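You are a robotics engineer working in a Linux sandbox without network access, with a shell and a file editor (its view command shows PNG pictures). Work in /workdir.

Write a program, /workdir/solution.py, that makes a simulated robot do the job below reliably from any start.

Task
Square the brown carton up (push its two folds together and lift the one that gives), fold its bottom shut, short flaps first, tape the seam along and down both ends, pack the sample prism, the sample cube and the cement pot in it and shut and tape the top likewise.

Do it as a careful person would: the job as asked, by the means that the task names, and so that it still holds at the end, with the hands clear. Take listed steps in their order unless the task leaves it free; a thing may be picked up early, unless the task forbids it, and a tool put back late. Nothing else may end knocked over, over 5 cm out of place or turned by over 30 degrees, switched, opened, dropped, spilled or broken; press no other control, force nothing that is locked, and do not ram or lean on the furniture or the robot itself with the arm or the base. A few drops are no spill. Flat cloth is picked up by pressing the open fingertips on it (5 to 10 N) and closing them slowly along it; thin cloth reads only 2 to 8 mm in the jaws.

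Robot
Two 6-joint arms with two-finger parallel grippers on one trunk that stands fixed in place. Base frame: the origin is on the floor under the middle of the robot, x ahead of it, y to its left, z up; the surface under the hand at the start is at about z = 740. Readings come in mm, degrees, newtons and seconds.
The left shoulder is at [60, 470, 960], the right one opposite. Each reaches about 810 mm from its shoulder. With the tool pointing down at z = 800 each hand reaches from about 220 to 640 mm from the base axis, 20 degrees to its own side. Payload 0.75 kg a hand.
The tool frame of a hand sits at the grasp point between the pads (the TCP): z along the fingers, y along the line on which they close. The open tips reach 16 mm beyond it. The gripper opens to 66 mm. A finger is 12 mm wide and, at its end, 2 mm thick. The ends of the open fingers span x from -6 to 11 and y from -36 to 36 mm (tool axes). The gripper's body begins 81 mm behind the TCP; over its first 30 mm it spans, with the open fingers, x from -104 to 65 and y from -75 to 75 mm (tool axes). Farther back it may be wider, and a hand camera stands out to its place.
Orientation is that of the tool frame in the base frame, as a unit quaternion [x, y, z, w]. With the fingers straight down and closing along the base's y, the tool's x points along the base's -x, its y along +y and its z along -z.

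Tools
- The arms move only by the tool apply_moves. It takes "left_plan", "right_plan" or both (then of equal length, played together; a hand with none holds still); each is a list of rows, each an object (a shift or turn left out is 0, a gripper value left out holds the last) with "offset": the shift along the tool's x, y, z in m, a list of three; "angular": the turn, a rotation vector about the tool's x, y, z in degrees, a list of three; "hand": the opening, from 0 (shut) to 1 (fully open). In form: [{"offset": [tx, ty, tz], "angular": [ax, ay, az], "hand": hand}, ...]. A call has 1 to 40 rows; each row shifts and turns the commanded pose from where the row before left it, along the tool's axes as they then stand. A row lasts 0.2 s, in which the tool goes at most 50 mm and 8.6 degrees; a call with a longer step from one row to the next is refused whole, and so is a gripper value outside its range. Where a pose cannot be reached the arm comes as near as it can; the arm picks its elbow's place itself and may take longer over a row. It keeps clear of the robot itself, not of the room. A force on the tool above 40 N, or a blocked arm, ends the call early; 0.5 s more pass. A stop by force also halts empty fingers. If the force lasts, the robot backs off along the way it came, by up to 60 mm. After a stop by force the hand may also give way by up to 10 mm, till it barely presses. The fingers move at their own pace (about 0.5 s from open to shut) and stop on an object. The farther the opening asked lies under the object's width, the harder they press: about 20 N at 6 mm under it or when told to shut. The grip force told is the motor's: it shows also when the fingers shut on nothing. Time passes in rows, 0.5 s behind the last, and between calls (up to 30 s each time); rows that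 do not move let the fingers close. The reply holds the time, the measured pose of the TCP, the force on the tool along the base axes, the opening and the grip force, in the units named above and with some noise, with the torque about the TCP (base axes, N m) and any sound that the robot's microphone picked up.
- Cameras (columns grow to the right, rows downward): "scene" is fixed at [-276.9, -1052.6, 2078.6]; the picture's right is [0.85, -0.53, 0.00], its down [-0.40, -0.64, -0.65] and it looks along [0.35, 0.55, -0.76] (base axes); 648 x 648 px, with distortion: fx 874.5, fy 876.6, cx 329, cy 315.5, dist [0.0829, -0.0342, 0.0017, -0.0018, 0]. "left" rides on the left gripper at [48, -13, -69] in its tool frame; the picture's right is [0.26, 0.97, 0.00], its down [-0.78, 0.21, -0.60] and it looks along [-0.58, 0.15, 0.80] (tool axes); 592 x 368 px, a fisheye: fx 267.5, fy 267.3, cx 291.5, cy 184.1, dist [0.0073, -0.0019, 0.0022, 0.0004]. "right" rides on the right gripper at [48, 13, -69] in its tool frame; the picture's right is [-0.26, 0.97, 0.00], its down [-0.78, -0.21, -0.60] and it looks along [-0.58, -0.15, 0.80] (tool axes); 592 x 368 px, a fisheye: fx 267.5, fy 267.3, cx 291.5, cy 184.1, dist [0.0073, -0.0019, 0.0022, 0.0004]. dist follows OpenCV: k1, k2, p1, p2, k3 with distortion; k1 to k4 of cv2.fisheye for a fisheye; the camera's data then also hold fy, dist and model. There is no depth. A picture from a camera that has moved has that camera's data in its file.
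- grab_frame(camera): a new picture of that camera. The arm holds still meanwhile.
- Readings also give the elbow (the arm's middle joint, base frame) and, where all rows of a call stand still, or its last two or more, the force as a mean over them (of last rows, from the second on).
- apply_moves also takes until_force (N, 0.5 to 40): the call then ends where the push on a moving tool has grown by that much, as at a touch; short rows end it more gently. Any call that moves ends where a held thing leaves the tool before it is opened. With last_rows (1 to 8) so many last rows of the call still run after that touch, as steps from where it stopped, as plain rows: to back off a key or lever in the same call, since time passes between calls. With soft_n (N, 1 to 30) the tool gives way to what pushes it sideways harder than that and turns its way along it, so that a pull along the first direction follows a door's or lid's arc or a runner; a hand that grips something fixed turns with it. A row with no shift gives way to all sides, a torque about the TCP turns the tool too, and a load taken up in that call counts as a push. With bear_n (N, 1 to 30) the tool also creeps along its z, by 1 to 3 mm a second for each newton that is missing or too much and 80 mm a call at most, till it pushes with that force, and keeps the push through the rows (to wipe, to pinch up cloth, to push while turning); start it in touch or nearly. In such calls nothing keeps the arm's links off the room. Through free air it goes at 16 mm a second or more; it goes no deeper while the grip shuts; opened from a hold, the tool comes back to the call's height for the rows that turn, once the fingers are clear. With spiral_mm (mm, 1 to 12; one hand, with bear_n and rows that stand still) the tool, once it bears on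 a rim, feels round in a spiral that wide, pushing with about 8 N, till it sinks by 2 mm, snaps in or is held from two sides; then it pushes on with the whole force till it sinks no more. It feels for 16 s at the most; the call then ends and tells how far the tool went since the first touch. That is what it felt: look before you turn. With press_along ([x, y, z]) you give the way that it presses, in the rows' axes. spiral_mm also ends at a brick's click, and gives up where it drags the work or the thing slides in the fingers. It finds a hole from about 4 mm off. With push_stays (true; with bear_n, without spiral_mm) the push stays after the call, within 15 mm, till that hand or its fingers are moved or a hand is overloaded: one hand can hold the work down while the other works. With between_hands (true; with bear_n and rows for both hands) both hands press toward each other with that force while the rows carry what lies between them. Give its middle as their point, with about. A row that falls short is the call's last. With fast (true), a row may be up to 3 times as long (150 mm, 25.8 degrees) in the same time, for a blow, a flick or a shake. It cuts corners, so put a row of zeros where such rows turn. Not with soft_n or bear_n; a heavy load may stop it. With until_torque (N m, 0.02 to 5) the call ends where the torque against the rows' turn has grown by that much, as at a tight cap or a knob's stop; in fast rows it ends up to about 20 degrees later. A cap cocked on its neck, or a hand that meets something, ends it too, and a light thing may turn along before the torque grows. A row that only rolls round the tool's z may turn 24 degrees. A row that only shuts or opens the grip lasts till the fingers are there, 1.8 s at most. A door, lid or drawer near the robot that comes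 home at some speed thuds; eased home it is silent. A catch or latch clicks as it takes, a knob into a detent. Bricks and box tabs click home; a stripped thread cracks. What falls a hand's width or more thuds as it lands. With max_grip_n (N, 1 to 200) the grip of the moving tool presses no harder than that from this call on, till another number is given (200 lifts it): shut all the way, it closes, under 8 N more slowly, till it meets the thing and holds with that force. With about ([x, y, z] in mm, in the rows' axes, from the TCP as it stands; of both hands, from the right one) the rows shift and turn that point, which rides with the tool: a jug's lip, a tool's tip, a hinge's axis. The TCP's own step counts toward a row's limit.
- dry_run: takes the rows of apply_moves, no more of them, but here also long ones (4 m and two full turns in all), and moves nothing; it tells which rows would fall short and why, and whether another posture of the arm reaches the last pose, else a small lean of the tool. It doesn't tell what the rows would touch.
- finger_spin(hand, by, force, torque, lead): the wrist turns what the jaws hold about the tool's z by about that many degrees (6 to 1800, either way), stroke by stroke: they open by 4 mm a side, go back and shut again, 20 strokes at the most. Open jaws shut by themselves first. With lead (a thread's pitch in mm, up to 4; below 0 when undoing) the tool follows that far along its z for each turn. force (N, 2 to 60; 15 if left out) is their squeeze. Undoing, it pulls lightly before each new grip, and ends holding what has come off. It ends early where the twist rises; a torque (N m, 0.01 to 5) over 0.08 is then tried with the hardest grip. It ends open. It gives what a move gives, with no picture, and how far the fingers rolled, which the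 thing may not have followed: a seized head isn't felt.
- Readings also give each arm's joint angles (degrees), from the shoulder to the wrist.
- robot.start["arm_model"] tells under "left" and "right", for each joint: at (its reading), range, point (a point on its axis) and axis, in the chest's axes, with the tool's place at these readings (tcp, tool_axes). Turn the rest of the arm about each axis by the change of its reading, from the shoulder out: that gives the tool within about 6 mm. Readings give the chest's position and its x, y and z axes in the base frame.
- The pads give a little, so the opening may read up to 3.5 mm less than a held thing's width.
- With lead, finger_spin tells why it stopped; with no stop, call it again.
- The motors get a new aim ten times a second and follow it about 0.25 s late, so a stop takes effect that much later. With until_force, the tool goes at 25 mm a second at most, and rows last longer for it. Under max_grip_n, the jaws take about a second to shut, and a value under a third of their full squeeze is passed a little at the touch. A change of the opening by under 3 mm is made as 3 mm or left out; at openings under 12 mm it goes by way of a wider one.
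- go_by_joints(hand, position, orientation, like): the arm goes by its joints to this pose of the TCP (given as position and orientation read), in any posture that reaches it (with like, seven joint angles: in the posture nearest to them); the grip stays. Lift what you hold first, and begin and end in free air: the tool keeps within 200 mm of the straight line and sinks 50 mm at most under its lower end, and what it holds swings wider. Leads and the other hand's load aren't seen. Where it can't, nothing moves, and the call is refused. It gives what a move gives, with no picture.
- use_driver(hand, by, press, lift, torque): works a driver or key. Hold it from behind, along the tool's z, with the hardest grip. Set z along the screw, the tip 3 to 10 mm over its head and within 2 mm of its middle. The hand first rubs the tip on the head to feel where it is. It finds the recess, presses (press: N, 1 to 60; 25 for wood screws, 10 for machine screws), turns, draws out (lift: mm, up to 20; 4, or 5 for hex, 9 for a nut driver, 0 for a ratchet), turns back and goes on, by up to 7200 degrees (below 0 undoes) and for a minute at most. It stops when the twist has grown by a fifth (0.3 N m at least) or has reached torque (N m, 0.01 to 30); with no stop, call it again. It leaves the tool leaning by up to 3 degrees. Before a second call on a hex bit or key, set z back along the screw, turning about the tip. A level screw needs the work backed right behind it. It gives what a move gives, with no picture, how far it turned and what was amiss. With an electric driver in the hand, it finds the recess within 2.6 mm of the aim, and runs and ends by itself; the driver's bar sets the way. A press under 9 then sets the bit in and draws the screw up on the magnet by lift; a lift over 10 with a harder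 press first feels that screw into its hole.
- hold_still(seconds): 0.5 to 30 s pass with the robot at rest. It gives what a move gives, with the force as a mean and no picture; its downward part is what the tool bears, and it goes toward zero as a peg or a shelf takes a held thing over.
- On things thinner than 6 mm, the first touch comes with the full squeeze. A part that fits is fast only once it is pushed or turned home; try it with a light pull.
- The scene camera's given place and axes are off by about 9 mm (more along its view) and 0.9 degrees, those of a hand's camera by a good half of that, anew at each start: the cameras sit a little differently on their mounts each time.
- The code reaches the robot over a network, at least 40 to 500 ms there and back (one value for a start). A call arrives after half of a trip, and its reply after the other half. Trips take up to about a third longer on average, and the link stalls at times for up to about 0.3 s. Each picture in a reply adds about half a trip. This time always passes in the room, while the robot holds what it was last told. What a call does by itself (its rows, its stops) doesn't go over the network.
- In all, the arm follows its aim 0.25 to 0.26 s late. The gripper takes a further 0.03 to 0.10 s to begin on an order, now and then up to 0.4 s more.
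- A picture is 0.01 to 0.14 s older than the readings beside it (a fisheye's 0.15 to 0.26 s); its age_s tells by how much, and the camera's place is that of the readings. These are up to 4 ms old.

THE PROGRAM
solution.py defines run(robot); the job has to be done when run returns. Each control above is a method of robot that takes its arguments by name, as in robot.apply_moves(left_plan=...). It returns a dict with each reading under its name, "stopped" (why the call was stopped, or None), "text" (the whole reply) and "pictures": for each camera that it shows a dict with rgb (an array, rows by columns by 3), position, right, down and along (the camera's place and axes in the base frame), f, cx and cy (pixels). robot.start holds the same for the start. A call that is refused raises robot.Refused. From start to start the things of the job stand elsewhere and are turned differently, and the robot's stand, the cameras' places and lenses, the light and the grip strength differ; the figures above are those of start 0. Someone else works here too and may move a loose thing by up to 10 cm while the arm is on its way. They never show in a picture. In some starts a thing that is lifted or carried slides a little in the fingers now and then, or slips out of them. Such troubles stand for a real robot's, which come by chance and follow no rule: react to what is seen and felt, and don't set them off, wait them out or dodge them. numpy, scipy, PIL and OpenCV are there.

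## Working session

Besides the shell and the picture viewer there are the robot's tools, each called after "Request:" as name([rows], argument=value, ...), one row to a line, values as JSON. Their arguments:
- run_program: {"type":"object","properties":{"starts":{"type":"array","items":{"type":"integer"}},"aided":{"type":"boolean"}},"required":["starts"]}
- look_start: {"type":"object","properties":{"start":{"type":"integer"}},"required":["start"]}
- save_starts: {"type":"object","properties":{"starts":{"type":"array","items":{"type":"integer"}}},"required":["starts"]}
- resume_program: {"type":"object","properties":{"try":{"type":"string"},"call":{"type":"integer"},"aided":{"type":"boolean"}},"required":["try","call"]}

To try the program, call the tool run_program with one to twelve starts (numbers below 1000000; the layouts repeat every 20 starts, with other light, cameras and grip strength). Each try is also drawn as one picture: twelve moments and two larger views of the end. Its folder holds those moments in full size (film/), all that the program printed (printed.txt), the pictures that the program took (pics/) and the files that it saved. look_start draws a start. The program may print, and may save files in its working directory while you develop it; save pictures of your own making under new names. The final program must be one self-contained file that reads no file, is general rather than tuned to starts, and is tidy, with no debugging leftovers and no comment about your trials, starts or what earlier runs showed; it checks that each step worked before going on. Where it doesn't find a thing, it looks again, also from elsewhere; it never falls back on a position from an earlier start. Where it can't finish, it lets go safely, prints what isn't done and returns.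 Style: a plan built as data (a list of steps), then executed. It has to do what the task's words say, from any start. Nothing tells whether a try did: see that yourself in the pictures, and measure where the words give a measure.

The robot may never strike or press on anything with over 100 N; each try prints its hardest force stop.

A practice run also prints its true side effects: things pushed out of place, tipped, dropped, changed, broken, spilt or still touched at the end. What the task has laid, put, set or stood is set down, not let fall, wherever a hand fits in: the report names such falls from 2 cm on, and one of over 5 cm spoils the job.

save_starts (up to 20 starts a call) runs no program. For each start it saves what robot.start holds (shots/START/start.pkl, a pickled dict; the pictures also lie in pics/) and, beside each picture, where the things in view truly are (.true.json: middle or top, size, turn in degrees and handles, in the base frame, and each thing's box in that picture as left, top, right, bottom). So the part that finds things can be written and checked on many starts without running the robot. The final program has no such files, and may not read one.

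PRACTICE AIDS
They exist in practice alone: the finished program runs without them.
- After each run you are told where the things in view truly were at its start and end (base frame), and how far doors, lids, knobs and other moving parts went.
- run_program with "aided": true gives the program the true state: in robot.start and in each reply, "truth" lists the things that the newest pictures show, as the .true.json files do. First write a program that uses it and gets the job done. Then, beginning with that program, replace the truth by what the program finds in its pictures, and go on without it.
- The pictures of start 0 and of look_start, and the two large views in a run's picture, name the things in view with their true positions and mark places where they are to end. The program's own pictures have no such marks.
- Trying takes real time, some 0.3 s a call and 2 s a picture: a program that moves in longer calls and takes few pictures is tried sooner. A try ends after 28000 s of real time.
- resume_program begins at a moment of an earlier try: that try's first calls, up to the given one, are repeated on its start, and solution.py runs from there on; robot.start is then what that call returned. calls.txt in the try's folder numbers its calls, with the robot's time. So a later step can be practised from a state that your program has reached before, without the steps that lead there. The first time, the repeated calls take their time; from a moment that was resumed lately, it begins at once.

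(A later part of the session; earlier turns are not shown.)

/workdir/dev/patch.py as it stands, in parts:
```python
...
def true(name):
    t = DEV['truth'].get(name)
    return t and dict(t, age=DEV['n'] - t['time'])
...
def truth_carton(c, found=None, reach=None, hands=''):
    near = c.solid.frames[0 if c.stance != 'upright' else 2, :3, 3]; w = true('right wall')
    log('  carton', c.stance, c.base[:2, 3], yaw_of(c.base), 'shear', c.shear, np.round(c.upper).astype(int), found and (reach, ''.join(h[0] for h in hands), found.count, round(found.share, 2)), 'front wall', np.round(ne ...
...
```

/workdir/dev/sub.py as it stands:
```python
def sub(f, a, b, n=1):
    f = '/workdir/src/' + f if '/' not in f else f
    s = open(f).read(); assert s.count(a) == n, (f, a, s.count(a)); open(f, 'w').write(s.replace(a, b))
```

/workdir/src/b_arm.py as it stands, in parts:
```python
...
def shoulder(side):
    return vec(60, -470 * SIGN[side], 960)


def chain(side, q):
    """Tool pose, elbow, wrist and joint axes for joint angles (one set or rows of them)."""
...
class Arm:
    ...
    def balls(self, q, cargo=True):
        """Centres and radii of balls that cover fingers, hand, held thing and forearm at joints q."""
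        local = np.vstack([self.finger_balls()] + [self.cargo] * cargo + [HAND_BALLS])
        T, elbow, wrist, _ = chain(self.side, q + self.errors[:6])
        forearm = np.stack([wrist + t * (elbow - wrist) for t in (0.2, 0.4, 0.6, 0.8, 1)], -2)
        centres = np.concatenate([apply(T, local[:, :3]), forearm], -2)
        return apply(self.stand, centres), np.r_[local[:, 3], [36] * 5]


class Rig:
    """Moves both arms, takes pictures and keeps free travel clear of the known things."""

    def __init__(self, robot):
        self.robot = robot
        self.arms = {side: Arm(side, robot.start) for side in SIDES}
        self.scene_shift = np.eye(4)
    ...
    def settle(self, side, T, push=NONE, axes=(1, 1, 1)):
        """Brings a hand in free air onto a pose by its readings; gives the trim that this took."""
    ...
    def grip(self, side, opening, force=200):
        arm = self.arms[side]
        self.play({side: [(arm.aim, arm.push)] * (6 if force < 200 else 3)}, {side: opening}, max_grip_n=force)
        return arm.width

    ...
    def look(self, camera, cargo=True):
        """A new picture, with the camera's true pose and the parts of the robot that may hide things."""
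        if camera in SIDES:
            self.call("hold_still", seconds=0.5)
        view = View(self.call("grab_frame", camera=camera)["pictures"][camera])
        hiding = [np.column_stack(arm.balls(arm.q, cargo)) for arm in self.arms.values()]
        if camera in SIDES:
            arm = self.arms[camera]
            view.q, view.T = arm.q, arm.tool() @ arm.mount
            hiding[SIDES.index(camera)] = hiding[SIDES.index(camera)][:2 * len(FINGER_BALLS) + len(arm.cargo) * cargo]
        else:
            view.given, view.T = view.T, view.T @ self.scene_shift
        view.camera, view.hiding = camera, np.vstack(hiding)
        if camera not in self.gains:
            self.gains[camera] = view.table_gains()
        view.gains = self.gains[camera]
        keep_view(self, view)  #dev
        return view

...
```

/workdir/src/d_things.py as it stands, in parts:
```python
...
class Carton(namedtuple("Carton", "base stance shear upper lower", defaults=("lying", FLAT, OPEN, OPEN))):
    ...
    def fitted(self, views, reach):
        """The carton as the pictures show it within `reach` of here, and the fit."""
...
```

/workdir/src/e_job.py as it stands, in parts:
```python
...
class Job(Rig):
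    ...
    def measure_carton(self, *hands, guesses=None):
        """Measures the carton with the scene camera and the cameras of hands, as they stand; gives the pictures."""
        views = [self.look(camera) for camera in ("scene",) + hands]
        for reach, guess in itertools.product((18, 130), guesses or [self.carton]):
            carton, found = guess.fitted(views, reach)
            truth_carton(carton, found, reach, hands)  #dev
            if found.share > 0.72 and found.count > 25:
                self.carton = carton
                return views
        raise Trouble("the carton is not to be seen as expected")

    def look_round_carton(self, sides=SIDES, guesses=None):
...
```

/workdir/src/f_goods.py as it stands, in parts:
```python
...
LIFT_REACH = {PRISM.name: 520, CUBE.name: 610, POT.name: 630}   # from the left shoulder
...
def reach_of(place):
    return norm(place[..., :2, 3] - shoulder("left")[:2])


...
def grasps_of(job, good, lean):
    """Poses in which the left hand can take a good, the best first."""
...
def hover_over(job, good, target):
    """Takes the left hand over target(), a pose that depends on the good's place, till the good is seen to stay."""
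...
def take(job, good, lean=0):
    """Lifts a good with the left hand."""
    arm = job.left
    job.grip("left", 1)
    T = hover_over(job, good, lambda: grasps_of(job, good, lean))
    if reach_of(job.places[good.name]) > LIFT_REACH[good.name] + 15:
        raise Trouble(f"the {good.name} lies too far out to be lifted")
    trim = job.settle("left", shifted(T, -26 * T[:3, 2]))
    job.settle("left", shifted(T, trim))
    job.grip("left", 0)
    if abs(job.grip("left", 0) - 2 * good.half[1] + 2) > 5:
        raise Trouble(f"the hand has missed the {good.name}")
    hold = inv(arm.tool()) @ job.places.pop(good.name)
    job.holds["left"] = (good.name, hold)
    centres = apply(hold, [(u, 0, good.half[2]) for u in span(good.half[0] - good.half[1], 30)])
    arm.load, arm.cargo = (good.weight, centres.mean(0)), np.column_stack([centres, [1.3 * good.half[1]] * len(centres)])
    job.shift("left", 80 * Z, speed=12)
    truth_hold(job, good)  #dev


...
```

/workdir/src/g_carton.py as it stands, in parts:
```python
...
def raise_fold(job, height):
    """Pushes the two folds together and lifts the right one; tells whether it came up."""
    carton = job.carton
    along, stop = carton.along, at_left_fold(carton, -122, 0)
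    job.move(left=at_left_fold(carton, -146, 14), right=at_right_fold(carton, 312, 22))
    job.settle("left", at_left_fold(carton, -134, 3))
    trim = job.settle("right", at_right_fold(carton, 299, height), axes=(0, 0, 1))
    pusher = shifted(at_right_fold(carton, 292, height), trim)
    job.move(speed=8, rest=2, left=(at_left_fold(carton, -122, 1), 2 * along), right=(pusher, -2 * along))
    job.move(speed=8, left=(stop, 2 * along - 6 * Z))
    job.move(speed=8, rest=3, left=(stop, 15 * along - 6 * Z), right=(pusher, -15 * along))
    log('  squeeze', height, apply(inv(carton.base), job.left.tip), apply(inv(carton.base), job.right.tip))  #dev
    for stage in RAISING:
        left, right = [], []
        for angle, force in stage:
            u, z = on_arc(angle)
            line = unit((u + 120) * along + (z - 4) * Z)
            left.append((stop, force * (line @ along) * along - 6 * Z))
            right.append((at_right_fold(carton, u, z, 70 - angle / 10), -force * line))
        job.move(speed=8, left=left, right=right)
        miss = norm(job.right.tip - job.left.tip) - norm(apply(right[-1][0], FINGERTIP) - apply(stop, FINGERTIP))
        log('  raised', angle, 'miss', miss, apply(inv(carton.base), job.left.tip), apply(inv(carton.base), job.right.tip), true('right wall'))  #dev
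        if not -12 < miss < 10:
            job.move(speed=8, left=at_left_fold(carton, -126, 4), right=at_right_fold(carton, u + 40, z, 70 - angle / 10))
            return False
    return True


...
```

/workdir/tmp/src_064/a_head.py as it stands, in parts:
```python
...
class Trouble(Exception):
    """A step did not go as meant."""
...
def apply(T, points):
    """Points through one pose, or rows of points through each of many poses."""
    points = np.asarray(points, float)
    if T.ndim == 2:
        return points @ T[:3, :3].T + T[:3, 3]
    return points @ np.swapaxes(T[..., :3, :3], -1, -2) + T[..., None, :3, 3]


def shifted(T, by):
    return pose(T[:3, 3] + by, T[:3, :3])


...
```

View /workdir/tmp/s.png

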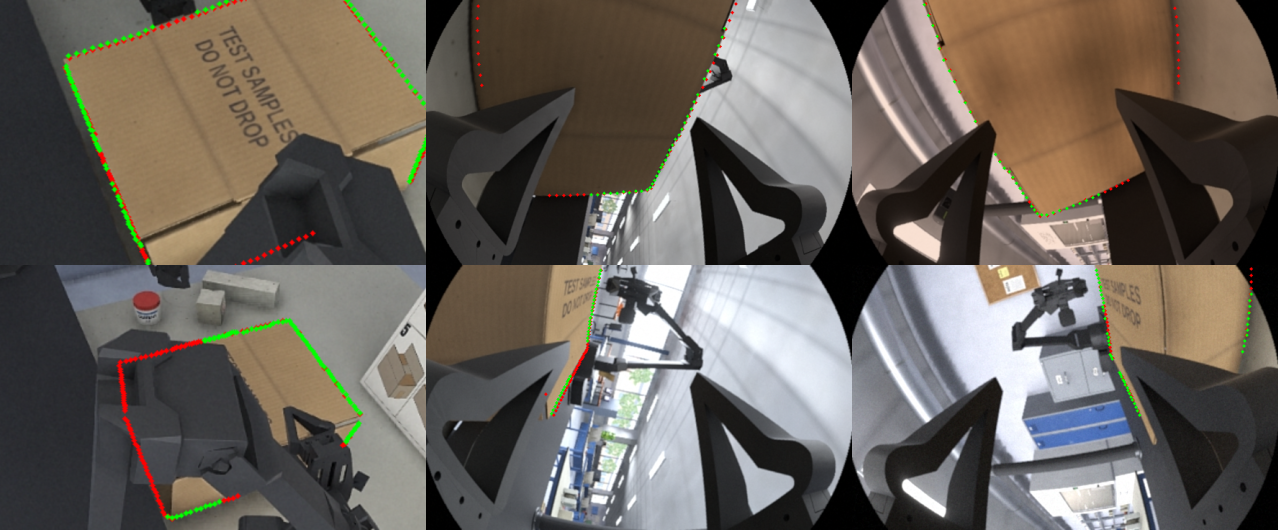

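```bash
cd /workdir; cat > /tmp/e.py <<'EOF'
import sys; sys.path.insert(0,'dev')
from sub import sub
sub('src/b_arm.py','''        return apply(self.stand, centres), np.r_[local[:, 3], [36] * 5]
''','''        return apply(self.stand, centres), np.r_[local[:, 3], [36] * 5]

    def bulk(self, cargo):
        """Balls (x, y, z, radius) that cover the whole arm as it stands, the fingers first."""
        _, elbow, wrist, _ = chain(self.side, self.q + self.errors[:6])
        centres = np.vstack([np.linspace(shoulder(self.side), elbow, 7), np.linspace(elbow, wrist, 7)[1:3]])
        upper = np.column_stack([apply(self.stand, centres), (65, 60, 55, 55, 55, 65, 65, 55, 45)])
        return np.vstack([np.column_stack(self.balls(self.q, cargo)), upper])
''')
sub('src/b_arm.py','''[np.column_stack(arm.balls(arm.q, cargo)) for arm in self.arms.values()]''','''[arm.bulk(cargo) for arm in self.arms.values()]''')
sub('src/e_job.py','''        for reach, guess in itertools.product((18, 130), guesses or [self.carton]):
            carton, found = guess.fitted(views, reach)
            truth_carton(carton, found, reach, hands)  #dev
            if found.share > 0.72 and found.count > 25:
                self.carton = carton
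                return views
        raise Trouble("the carton is not to be seen as expected")
''','''        best, share = None, 0.58
        for reach, guess in itertools.product((18, 130), guesses or [self.carton]):
            carton, found = guess.fitted(views, reach)
            truth_carton(carton, found, reach, hands)  #dev
            if found.share > share and found.count > 25:
                best, share = carton, found.share + 0.02
            if share > 0.8:
                break
        if best is None:
            raise Trouble("the carton is not to be seen as expected")
        self.carton = best
        return views
''')
sub('src/f_goods.py','''    job.grip("left", 1)
    T = hover_over(job, good, lambda: grasps_of(job, good, lean))
    if reach_of(job.places[good.name]) > LIFT_REACH[good.name] + 15:
        raise Trouble(f"the {good.name} lies too far out to be lifted")
    trim = job.settle("left", shifted(T, -26 * T[:3, 2]))
    job.settle("left", shifted(T, trim))
    job.grip("left", 0)
    if abs(job.grip("left", 0) - 2 * good.half[1] + 2) > 5:
        raise Trouble(f"the hand has missed the {good.name}")
''','''    job.grip("left", 1)
    T = hover_over(job, good, lambda: grasps_of(job, good, lean))
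    if reach_of(job.places[good.name]) > LIFT_REACH[good.name] + 15:
        raise Trouble(f"the {good.name} lies too far out to be lifted")
    trim = job.settle("left", shifted(T, -26 * T[:3, 2]))
    job.look("left")  #dev
    job.settle("left", shifted(T, trim))
    job.look("left")  #dev
    job.grip("left", 0)
    if abs(job.grip("left", 0) - 2 * good.half[1] + 2) > 5:
        raise Trouble(f"the hand has missed the {good.name}")
''')
sub('src/g_carton.py',"true('right wall'))  #dev","true('right wall')['now'])  #dev")
EOF
python3 /tmp/e.py; dev/build from 75:3 stand; sed -n '606,623p' runs/075_start11/calls.txt | tr '\n' ';'
```

```text
runs/075_start3 call 314 stand
606 962.8 s hold_still;607 963.0 s grab_frame;608 964.4 s apply_moves;609 966.1 s go_by_joints;610 967.8 s go_by_joints;611 969.2 s go_by_joints;612 970.4 s hold_still;613 970.6 s grab_frame;614 973.0 s apply_moves;615 974.3 s apply_moves;616 975.6 s apply_moves;617 976.9 s apply_moves;618 978.8 s apply_moves;619 980.1 s apply_moves;620 981.4 s apply_moves;621 982.7 s apply_moves;622 984.5 s apply_moves;623 985.7 s apply_moves;
```

Request:
resume_program(try="075_start3", call=314, aided=true)

```text
start 3: the program ran to its end; ended at 750 s after 236 calls; force stops 0; side effects: sp carton front bottom is still touched; picture: runs/076_start3/film.png
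truly, at the start (base frame, mm): brown carton middle [285.0, -77.0, 742.0], turned -86.0 degrees; sample prism middle [542.0, 85.0, 760.0], turned -36.0 degrees; brown carton inside top [236.0, -81.0, 828.0], turned -86.0 degrees; sample cube middle [298.0, 110.0, 765.0], turned -45.0 degrees; cement pot middle [366.0, 203.0, 763.0], turned 167.0 degrees; brown carton back wall middle [296.0, -247.0, 752.0], turned to 178.0 degrees (shut 90.0, open 0.0); brown carton back top flap middle [395.0, -241.0, 752.0], turned to 0.0 degrees (shut 90.0, open 0.0); brown carton left wall middle [283.0, -42.0, 749.0], turned to 2.0 degrees (shut 90.0, open 0.0); brown carton left top flap middle [378.0, -36.0, 749.0], turned to 0.0 degrees (shut 90.0, open 0.0); brown carton front top flap middle [384.0, -71.0, 742.0], turned to 0.0 degrees (shut 90.0, open 0.0); brown carton right wall middle [299.0, -282.0, 745.0], turned to 2.0 degrees (shut 90.0, open 0.0); brown carton back bottom flap middle [198.0, -253.0, 752.0], turned to 0.0 degrees (shut 90.0, open 0.0); brown carton right top flap middle [393.0, -276.0, 745.0], turned to -0.0 degrees (shut 90.0, open 0.0); brown carton front bottom flap middle [187.0, -84.0, 742.0], turned to 0.0 degrees (shut 90.0, open 0.0); brown carton left bottom flap middle [188.0, -49.0, 749.0], turned to 0.0 degrees (shut 90.0, open 0.0); brown carton right bottom flap middle [204.0, -288.0, 745.0], turned to -0.0 degrees (shut 90.0, open 0.0)
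truly, at the end (base frame, mm): brown carton middle [249.0, -131.0, 881.0], turned -85.0 degrees; sample prism middle [476.0, 200.0, 760.0], turned 55.0 degrees; brown carton inside top [336.0, -124.0, 931.0], turned -85.0 degrees; sample cube middle [529.0, 123.0, 765.0], turned -37.0 degrees; cement pot middle [365.0, 272.0, 763.0], turned 144.0 degrees; brown carton front bottom flap middle [292.0, -128.0, 937.0], turned to 90.3 degrees (shut 90.0, open 0.0); brown carton left bottom flap middle [328.0, -49.0, 933.0], turned to 90.0 degrees (shut 90.0, open 0.0); brown carton back bottom flap middle [380.0, -126.0, 937.0], turned to 89.7 degrees (shut 90.0, open 0.0); brown carton right bottom flap middle [344.0, -205.0, 933.0], turned to 90.0 degrees (shut 90.0, open 0.0); brown carton left wall middle [325.0, -5.0, 881.0], turned to 88.0 degrees (shut 90.0, open 0.0); brown carton front top flap middle [249.0, -131.0, 783.0], turned to -0.1 degrees (shut 90.0, open 0.0); brown carton back wall middle [423.0, -122.0, 881.0], turned to 92.0 degrees (shut 90.0, open 0.0); brown carton right wall middle [347.0, -248.0, 881.0], turned to 88.0 degrees (shut 90.0, open 0.0); brown carton right top flap middle [346.0, -248.0, 787.0], turned to 0.0 degrees (shut 90.0, open 0.0); blue tape gun middle [317.0, -405.0, 827.0], turned -98.0 degrees
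truly, parts that move: brown carton back wall turns from 90 (shut) to 0 (open) degrees: 178 at the start, 45 to 178 on the way, 92 at the end; brown carton back top flap turns from 90 (shut) to 0 (open) degrees: 0 at the start, -1.5 to 1 on the way, 0.8 at the end; brown carton left wall turns from 90 (shut) to 0 (open) degrees: 2 at the start, 2 to 135 on the way, 88 at the end; brown carton left top flap turns from 90 (shut) to 0 (open) degrees: 0 at the start, 0 to 0 on the way, 0 at the end; brown carton front top flap turns from 90 (shut) to 0 (open) degrees: 0 at the start, -0.7 to 2.9 on the way, -0.1 at the end; brown carton right wall turns from 90 (shut) to 0 (open) degrees: 2 at the start, 2 to 135 on the way, 88 at the end; brown carton back bottom flap turns from 90 (shut) to 0 (open) degrees: 0 at the start, -4.5 to 90.3 on the way, 89.7 at the end; brown carton right top flap turns from 90 (shut) to 0 (open) degrees: -0 at the start, -0 to -0 on the way, 0 at the end
e 428, in move
    self.play({side: path[1:] + path[-1:] * rest for side, path in paths.items()}, dict.fromkeys(legs, opening))
    ~~~~~~~~~^^^^^^^^^^^^^^^^^^^^^^^^^^^^^^^^^^^^^^^^^^^^^^^^^^^^^^^^^^^^^^^^^^^^^^^^^^^^^^^^^^^^^^^^^^^^^^^^^^^
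  File "solution.py", line 386, in play
    raise Trouble(fault.split(";")[0])
<run_path>.Trouble: stopped in row 5 (right hand): the held thing left the tool
```

```bash
cd /workdir; ls runs | tail -5; W=170 dev/l 76 3 | grep -v "hold \|fold" | tail -70
```

```text
074_start11
075_start11
075_start3
075_start5
076_start3
[314] ===== stand clock 0 cpu 0
[329] carton lying [ 334.82 -105.46] -90.25 shear 66.58 [ 0 1 -1 1] (18, 'lr', 119, 0.83) front wall [ 335. -105. 742.] | true [332, -104, 742] yaw -90 tilt 0 66.3 0 0 0 
[335] carton lying [ 332.96 -109.22] -89.47 shear 66.65 [ 1 3 1 -2] (18, 'lr', 156, 0.72) front wall [ 333. -109. 742.] | true [332, -104, 742] yaw -90 tilt 0 66.3 0 0 0 
[335] carton lying [ 332.96 -109.22] -89.47 shear 66.65 [ 1 3 1 -2] (130, 'lr', 156, 0.72) front wall [ 333. -109. 742.] | true [332, -104, 742] yaw -90 tilt 0 66.3 0 0 0
[336] pinched [ 2.15 125.75 2.22] [ 1.68 -123.03 -1.66]
[337] turned [ -8.96 119.65 26.5 ] [ 2.53 -127.31 27.76]
[347] carton bottom up [ 339.49 -131.39] -86.17 shear 85.67 [ 1 1 0 -1] (18, 'lr', 321, 0.84) front wall [ 253. -131. 882.] | true [251, -128, 881] yaw -86 85 0 0 0 0
[347] ===== shut bottom clock 485 cpu 3
[360] carton bottom up [ 339.69 -131.64] -86.03 shear 84.8 [ 0 2 0 -2] (18, 'lr', 203, 0.92) front wall [ 253. -130. 882.] | true [251, -128, 881] yaw -86 85 0 0 0 0
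[387] carton bottom up [ 339.19 -132.25] -86.09 shear 88.19 [-2 90 -1 90] (18, 'lr', 244, 0.91) front wall [ 252. -135. 882.] | true [251, -134, 881] yaw -85 87.8 -1 89 -
[405] crossing 0.7 [ 7.05 6.67 60.96]
[406] crossing 0.7 [ 6.71 6.49 55.89]
[413] carton bottom up [ 333.51 -131.98] -87.02 shear 88 [90 90 90 90] (18, 'r', 193, 0.82) front wall [ 247. -134. 882.] | true [244, -132, 881] yaw -86 87.7 86 90 90 90
[413] held [ 7.04 11.87 55.41]
[413] ===== take gun clock 568 cpu 6
[419] seen blue tape gun [ 444.3 -563.2] 17.5 (126, 0.84) | true [443, -558, 769] yaw 18 tilt 0
[428] gun width 21.8
[434] ===== tape bottom clock 603 cpu 7
[442] roll (-156, 70, -68, 0, 0) at [-157. -1. 73.] pitch -68 true [-160. -2. 79.] [] [244, -132, 881] yaw -86 86 90
[445] roll (-156, 40, -78, 0, 0) at [-156. -0. 41.] pitch -76 true [-159. -3. 47.] [] [244, -132, 881] yaw -86 86 90
[448] roll (-156, 15, -86, 0, 0) at [-156. 1. 15.] pitch -78 true [-159. -3. 21.] [] [244, -132, 881] yaw -86 86 90
[451] roll (-136, 15, -86, 0, 0) at [-134. -1. 16.] pitch -81 true [-140. -3. 21.] [] [244, -132, 881] yaw -86 86 90
[454] roll (-120, 15, -86, 5, 0) at [-138. 3. 8.] pitch -77 true [-138. 4. 13.] [] [244, -132, 881] yaw -86 86 90
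[457] roll (-112, 15, -86, 9, 0) at [-134. 2. 13.] pitch -75 true [-137. -0. 17.] ['rip'] [244, -132, 881] yaw -86 86 90
[460] roll (-122, 30, -82, 4, 0) at [-134. -3. 30.] pitch -73 true [-139. -4. 33.] ['rip'] [244, -132, 881] yaw -86 86 90
[463] roll (-122, 45, -76, 4, 0) at [-134. -6. 48.] pitch -72 true [-139. -6. 52.] ['rip'] [244, -132, 881] yaw -86 86 90
[466] roll (-124, 60, -70, 3, -1) at [-71. 9. 69.] pitch -81 true [-74. -2. 73.] ['rip'] [244, -132, 881] yaw -86 87 90
[469] roll (-124, 71, -65, 2, -2) at [-118. 7. 73.] pitch -66 true [-120. -3. 77.] ['rip'] [244, -132, 881] yaw -86 87 90
[472] roll (-116, 73, -62, 3, 0) at [-105. 10. 70.] pitch -63 true [-109. -1. 73.] ['rip'] [244, -132, 881] yaw -86 87 90
[475] roll (-102, 69, -62, 3, 5) at [-96. 8. 69.] pitch -62 true [-101. -2. 73.] ['rip'] [244, -132, 881] yaw -86 87 90
[478] roll (-85, 67, -62, 2, 9) at [-96. 3. 69.] pitch -58 true [-95. -1. 72.] ['rip'] [244, -132, 881] yaw -86 87 90
[481] roll (-70, 67, -64, 1, 11) at [-78. -1. 67.] pitch -61 true [-79. -1. 71.] ['rip'] [244, -132, 881] yaw -86 88 90
[485] carton bottom up [ 334.62 -131.25] -86.77 shear 88 [90 90 90 90] (18, 'l', 157, 0.93) front wall [ 248. -133. 882.] | true [245, -132, 881] yaw -86 87.8 90 90 90 90
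[488] roll (-40, 66, -62, 0, 11) at [-47. -3. 65.] pitch -61 true [-50. -3. 69.] ['rip'] [245, -132, 881] yaw -86 90 90
[491] roll (0, 66, -60, 0, 10) at [-6. -3. 65.] pitch -59 true [-6. -3. 68.] ['rip'] [245, -132, 881] yaw -86 90 90
[494] roll (40, 66, -58, 0, 9) at [35. -1. 66.] pitch -57 true [33. 1. 70.] ['rip'] [245, -132, 881] yaw -86 90 90
[497] roll (75, 67, -52, 0, 7) at [73. -3. 66.] pitch -52 true [71. -3. 70.] ['rip'] [245, -132, 881] yaw -86 90 90
[500] roll (100, 70, -45, 0, 4) at [101. -1. 69.] pitch -45 true [103. -1. 70.] ['rip'] [245, -132, 881] yaw -86 90 90
[503] roll (112, 70, -38, 0, 4) at [113. 1. 69.] pitch -38 true [115. 1. 69.] ['rip'] [245, -132, 881] yaw -86 90 90
[506] roll (124, 69, -35, 0, 3) at [166. -3. 32.] pitch -48 true [163. 2. 35.] ['rip'] [246, -132, 881] yaw -86 90 90
[509] roll (132, 67, -35, 0, 2) at [134. -2. 63.] pitch -36 true [133. 3. 66.] ['rip'] [246, -132, 881] yaw -86 90 90
[512] roll (139, 62, -35, 0, 1) at [139. -1. 60.] pitch -35 true [137. 3. 64.] ['rip'] [246, -132, 881] yaw -86 90 90
[515] roll (141, 54, -35, 0, 0) at [141. 1. 53.] pitch -35 true [140. 5. 56.] ['rip'] [246, -132, 881] yaw -86 90 89
[518] roll (137, 52, -35, -3, 0) at [136. 1. 52.] pitch -35 true [134. 6. 56.] ['rip'] [246, -132, 881] yaw -86 90 89
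[521] roll (133, 52, -35, -5, 0) at [136. 4. 52.] pitch -35 true [134. 9. 55.] ['rip'] [247, -132, 881] yaw -86 90 89
[524] roll (131, 52, -35, -6, 0) at [135. 6. 52.] pitch -36 true [134. 10. 54.] ['rip'] [247, -132, 881] yaw -86 90 89
[527] roll (131, 44, -35, -6, 0) at [136. 6. 42.] pitch -36 true [134. 12. 45.] ['rip'] [248, -132, 881] yaw -86 90 89
[530] roll (131, 32, -35, -6, 0) at [136. 7. 31.] pitch -36 true [132. 13. 35.] ['rip'] [248, -132, 881] yaw -85 90 89
[533] roll (131, 18, -35, -6, 0) at [135. 6. 17.] pitch -36 true [132. 12. 21.] ['rip'] [248, -132, 881] yaw -85 90 89
[536] roll (131, 4, -35, -6, 0) at [136. 6. 2.] pitch -36 true [134. 10. 5.] ['rip'] [248, -132, 881] yaw -85 90 89
[539] roll (134, 4, -42, -3, 0) at [136. 5. 4.] pitch -42 true [131. 11. 9.] [] [248, -132, 881] yaw -85 90 89
[540] ! {'heard': 'snap'}
[542] roll (134, 4, -50, -3, 0) at [138. 4. 4.] pitch -50 true [135. 9. 7.] ['snap'] [248, -132, 881] yaw -85 90 89
[545] roll (134, 4, -57, -3, 0) at [141. 7. 5.] pitch -58 true [137. 11. 8.] ['snap'] [249, -132, 881] yaw -85 90 89
[548] roll (170, 0, -50, 0, 0) at [170. -1. -1.] pitch -50 true [166. 5. 4.] ['snap'] [249, -132, 881] yaw -85 90 89
[549] ! {'stopped': 'stopped in row 5 (right hand): the held thing left the tool; the commanded pose is now the measured one', 'heard': 'thud'}
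[550] Traceback (most recent call last):
<run_path>.Trouble: stopped in row 5 (right hand): the held thing left the tool
[550] end clock 749 cpu 18
```

```bash
cd /workdir; wc -l src/*.py dev/patch.py; cat src/h_tape.py
```

```text
   155 src/a_head.py
   420 src/b_arm.py
   285 src/c_vision.py
   260 src/d_things.py
   172 src/e_job.py
   251 src/f_goods.py
   296 src/g_carton.py
   205 src/h_tape.py
    32 src/z_plan.py
    72 dev/patch.py
  2148 total
# ---------------------------------------------------------------------------------------- tape

GUN_GRIP, GUN_WEIGHT = vec(-76, -17, 39), 4.0
PINCH_POINT = vec(2, 0, 12)                             # about which the gun swings in a light grip, in the tool frame


def hold_gun(job, hold):
    job.holds["right"] = ("tape gun", hold)
    job.right.load, job.right.contact = (GUN_WEIGHT, apply(hold, GUN_CENTRE)), apply(hold, ROLLER)
    job.right.cargo = np.column_stack([apply(hold, GUN_BALLS[:, :3]), GUN_BALLS[:, 3]])


def fit_held_gun(job, views, swing, sigma):
    """How the gun sits in the hand by some pictures, the hand's own first; and the fit."""
    views[0].hiding = np.zeros((0, 4))
    tool = job.right.tool()
    grip, guess = apply(tool, PINCH_POINT), tool @ job.seat
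    moves = np.array([turned(turned(np.eye(4), tool[:3, 1], pivot, grip), guess[:3, 2], rock, grip)
                      for pivot, rock in grid(span(swing, 2), span(12, 1.5))])
    guess = sweep(views, GUN.at(guess), moves, 3) @ guess
    about = pose(grip, guess[:3, :3])
    found = fit(views, lambda x: GUN.at(about @ small(x) @ inv(about) @ guess), sigma, step=5)
    return inv(tool) @ about @ small(found.x) @ inv(about) @ guess, found


def measure_gun(job):
    """Measures how the gun sits in the hand."""
    hold, found = fit_held_gun(job, [job.look("right"), job.look("scene", cargo=False)], 16, (4, 1, 3, 1, 4, 4))
    if found.share < 0.3 or found.count < 20:
        truth_gun(job, found)  #dev
        raise Trouble("the tape gun is not seen in the hand")
    job.seat = hold
    hold_gun(job, hold)
    truth_gun(job, found)  #dev


def follow_gun(job):
    """Measures how far the gun has rocked between the fingers, as it does under load."""
    hold, found = fit_held_gun(job, [job.look("right")], 0, (1, 1.5, 0.5, 3, 2, 6))
    if job.right.width < 12:
        raise Trouble("the tape gun has left the hand")
    if found.share > 0.35 and found.count > 20:
        hold_gun(job, turned(job.seat, job.seat[:3, 2], rotvec(inv(job.seat) @ hold)[2], PINCH_POINT))
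    truth_gun(job, found)  #dev


def take_gun(job):
    """Lifts the gun in a light grip, so that it swings down, leans the hand and grips hard."""
    def grasp():
        return pointing(apply(job.gun, GUN_GRIP), job.gun[:3, 0], 90, at=PAD_POINT)

    job.grip("right", 1)
    for attempt in range(4):
        job.travel("right", shifted(grasp(), 110 * Z))
        place, found = fit_on_table([job.look("scene"), job.look("right")], GUN, job.gun, 14)
        truth_place('blue tape gun', place, found)  #dev
        if found.share > 0.5:
            job.gun, moved = place, gap(job.gun, place)[0]
            if moved < 10:
                break
        else:
            job.find_gun()
    else:
        raise Trouble("the tape gun does not stay in its place")
    T = grasp()
    trim = job.settle("right", shifted(T, 28 * Z))
    job.settle("right", shifted(T, trim))
    job.grip("right", 0, 12)
    width = job.grip("right", 0, 12)
    log('  gun width', width)  #dev
    if abs(width - 19) > 5:
        raise Trouble("the hand has missed the tape gun")
    lying, toward = inv(job.right.tool()) @ job.gun, job.gun[:3, 0]
    job.gun = None
    job.seat = turned(lying, Y, 113, PINCH_POINT)
    hold_gun(job, job.seat)
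    top = apply(T, PINCH_POINT) + 275 * Z
    job.move(speed=10, right=pointing(top, toward, 90, at=PINCH_POINT))
    job.move(turn=3, rest=3, right=pointing(top, toward, 57, at=PINCH_POINT))
    job.grip("right", 0)
    measure_gun(job)


# The roller's way: its place along the seam and above the carton's middle, the gun's pitch, and the
# push along the seam and down. On the end walls it aims deep, as the gun gives way in the fingers.
TO_START = ((-156, 70, -68, 0, 0), (-156, 40, -78, 0, 0), (-156, 15, -86, 0, 0))
ONTO_START = ((-136, 15, -86, 0, 0), (-120, 15, -86, 5, 0), (-112, 15, -86, 9, 0), (-108, 20, -86, 10, 0))
UP_START = ((-122, 30, -82, 4, 0), (-122, 45, -76, 4, 0), (-124, 60, -70, 3, -1), (-124, 71, -65, 2, -2), (-116, 73, -62, 3, 0),
            (-102, 69, -62, 3, 5))
FIRST_STRETCH = ((-85, 67, -62, 2, 9), (-70, 67, -64, 1, 11))
ALONG_SEAM = ((-40, 66, -62, 0, 11), (0, 66, -60, 0, 10), (40, 66, -58, 0, 9), (75, 67, -52, 0, 7))
DOWN_END = ((100, 70, -45, 0, 4), (112, 70, -38, 0, 4), (124, 69, -35, 0, 3), (132, 67, -35, 0, 2), (139, 62, -35, 0, 1),
            (141, 54, -35, 0, 0), (137, 52, -35, -3, 0), (133, 52, -35, -5, 0), (131, 52, -35, -6, 0), (131, 44, -35, -6, 0),
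            (131, 32, -35, -6, 0), (131, 18, -35, -6, 0), (131, 4, -35, -6, 0))
CUT = ((134, 4, -42, -3, 0), (134, 4, -50, -3, 0), (134, 4, -57, -3, 0), (170, 0, -50, 0, 0), (300, 12, -50, 0, 0))


def roller_at(job, along, height, pitch, forward=0, down=0, aside=0):
    """The right hand's pose and push for the roller at a place over the carton; less steep if out of reach."""
    frame = job.carton.frame

    def hand(less):
        R = frame[:3, :3] @ spin(1, 180 + pitch + less) @ spin(0, -90)
        return pose(apply(frame, (along, aside, height)) - R @ ROLLER, R) @ inv(job.holds["right"][1])

    return job.right.within_reach(hand), forward * job.carton.along - down * Z


def roll(job, waypoints, speed=5):
    """Leads the roller through waypoints; tells whether tape was heard to run off."""
    job.heard.clear()
    for waypoint in waypoints:
        job.move(speed=speed, turn=2, rest=2, right=roller_at(job, *waypoint))
        follow_gun(job)
        truth_roller(job, waypoint)  #dev
    return "rip" in job.heard


def press_beside_seam(job):
    """Moves the left fingertips out of the gun's way, to keep the carton from sliding."""
    beside = FOLD_NEAR._replace(offset=-20, radius=24)
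    T = job.left.goal
    job.move(speed=8, left=[(T, -3 * Z), shifted(T, 14 * Z - 10 * job.carton.frame[:3, 1]),
                            on_flap(job, "left", beside, 90, above=16)[0], on_flap(job, "left", beside, 90, 14)])


def tape_seam(job):
    """Lays one strip up the left wall, along the seam and down the right wall, and cuts it."""
    near = shifted(job.right.goal, (job.carton.frame[0, 3] + 20 - job.right.tip[0]) * X + 50 * Z)
    job.move(speed=20, turn=4, right=[near] + [roller_at(job, along, 100, pitch, aside=aside) for along, pitch, aside in
                                               ((250, -65, 60), (60, -55, 80), (-150, -60, 60))])
    job.move(speed=5, left=(job.left.goal, job.left.push - 2.5 * Z))
    measure_gun(job)
    roll(job, TO_START, 8)
    if not (roll(job, ONTO_START[:2], 4) or roll(job, ONTO_START[2:3], 4) or roll(job, ONTO_START[3:], 4)):
        raise Trouble("the tape does not take on the carton's end")
    roll(job, UP_START + FIRST_STRETCH)
    press_beside_seam(job)
    job.measure_carton("left")
    roll(job, ALONG_SEAM)
    roll(job, DOWN_END, 4)
    roll(job, CUT, 6)
    if "snap" not in job.heard:
        raise Trouble("the tape has not been cut")
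    job.move(speed=8, left=[(job.left.goal, -2 * Z), shifted(job.left.goal, 25 * Z), shifted(job.left.goal, 90 * Z)])


def tape_seen(carton, view, end):
    """How far tape runs down an end wall, and how far to the side it lies there and on the top by that end."""
    def strip(points):
        """The place of the most orange 40 mm in a row of points across the seam, and by how much it stands out."""
        tint = view.sample("brown", view.project(apply(carton.frame, points)))
        means = np.convolve(tint, np.ones(20) / 20, "valid")
        return points[np.argmax(means) + 10, 1], means.max() - np.percentile(tint, 25)

    across = span(66, 2)
    wall = [strip(grid((end * (HALF_LONG + BOARD),), across, (TOP - depth,))) for depth in range(8, 80, 4)]
    top = [strip(grid((end * along,), across, (TOP,))) for along in range(0, 120, 20)]
    log('  tape', end, 'wall', *[f'{n:.0f}/{c * 100:.0f}' for n, c in wall], 'top', *[f'{n:.0f}/{c * 100:.0f}' for n, c in top])  #dev


def check_tape(job):
    for side, end in SIGN.items():
        job.grip(side, 1)
        job.face(side, apply(job.carton.frame, (90 * end, 0, TOP)), apply(job.carton.frame, (290 * end, 0, TOP + 130)))
    views = job.measure_carton(*SIDES)
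    if any(job.carton.shows_raised(views, flap, job.gun) for flap in (NEAR, FAR)):
        raise Trouble("the tape does not hold the flaps")
    for view, end in zip(views[1:], SIGN.values()):
        tape_seen(job.carton, view, end)


def lay_gun_down(job):
    """Stands the gun on its roller end at its first place and lets it swing flat in a light grip."""
    home, hold = job.gun_home, job.holds["right"][1]
    foot, grip = ROLLER * (1, 1, 0), apply(inv(hold), PINCH_POINT)

    def gun(pitch):
        return home @ pose(foot) @ pose(NONE, spin(1, pitch)) @ pose(-foot - 12 * sind(pitch) * X)

    def hand(pitch, dip):
        return pointing(apply(gun(pitch), grip), home[:3, 0], dip, at=PINCH_POINT)

    upright, dip = gun(72) @ inv(hold), 72 - atand(hold[0, 0], hold[2, 0])
    level_with = shifted(upright, (job.right.goal[0, 3] - upright[0, 3]) * X + 60 * Z)
    job.move(speed=20, turn=4, right=[level_with, shifted(upright, 45 * Z)])
    job.move(speed=6, rest=2, right=upright)
    job.right.load = (GUN_WEIGHT / 2, PINCH_POINT)
    job.grip("right", 0, 12)
    job.move(speed=7, turn=3, right=[hand(72 * (1 - t), dip + (90 - dip) * min(1, 1.3 * t)) for t in np.linspace(0.15, 1, 8)])
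    job.right.load, job.right.contact, job.right.cargo = (0.0, NONE), FINGERTIP, np.zeros((0, 4))
    job.move(rest=2, right=job.right.goal)
    job.grip("right", 1)
    del job.holds["right"]
    job.gun = home
    job.shift("right", 120 * Z, speed=15)


def put_gun_back(job):
    lay_gun_down(job)
    place, found = fit_on_table([job.look("scene"), job.look("right")], GUN, job.gun, 28)
    truth_place('blue tape gun', place, found)  #dev
    job.gun = place
```

```bash
cd /workdir; ls runs/076_start3; ls runs/076_start3/film; tail -8 runs/076_start3/calls.txt; cat runs/076_start3/report.txt 2>/dev/null | tail -20; dev/lg 2>/dev/null | tail -5; grep -n "gun" runs/076_start3/printed.txt | tail -12 | cut -c1-200
```

```text
calls.txt
dev.pkl
film
film.png
log.txt
pics
printed.txt
solution.py
00_0s.png
01_33s.png
02_84s.png
03_121s.png
04_173s.png
05_268s.png
06_371s.png
07_501s.png
08_564s.png
09_603s.png
10_668s.png
11_750s.png
543 740.5 s apply_moves
544 741.6 s hold_still
545 741.6 s grab_frame
546 745.3 s apply_moves
547 746.4 s hold_still
548 746.5 s grab_frame
549 748.8 s apply_moves
550 749.6 s go_by_joints
```

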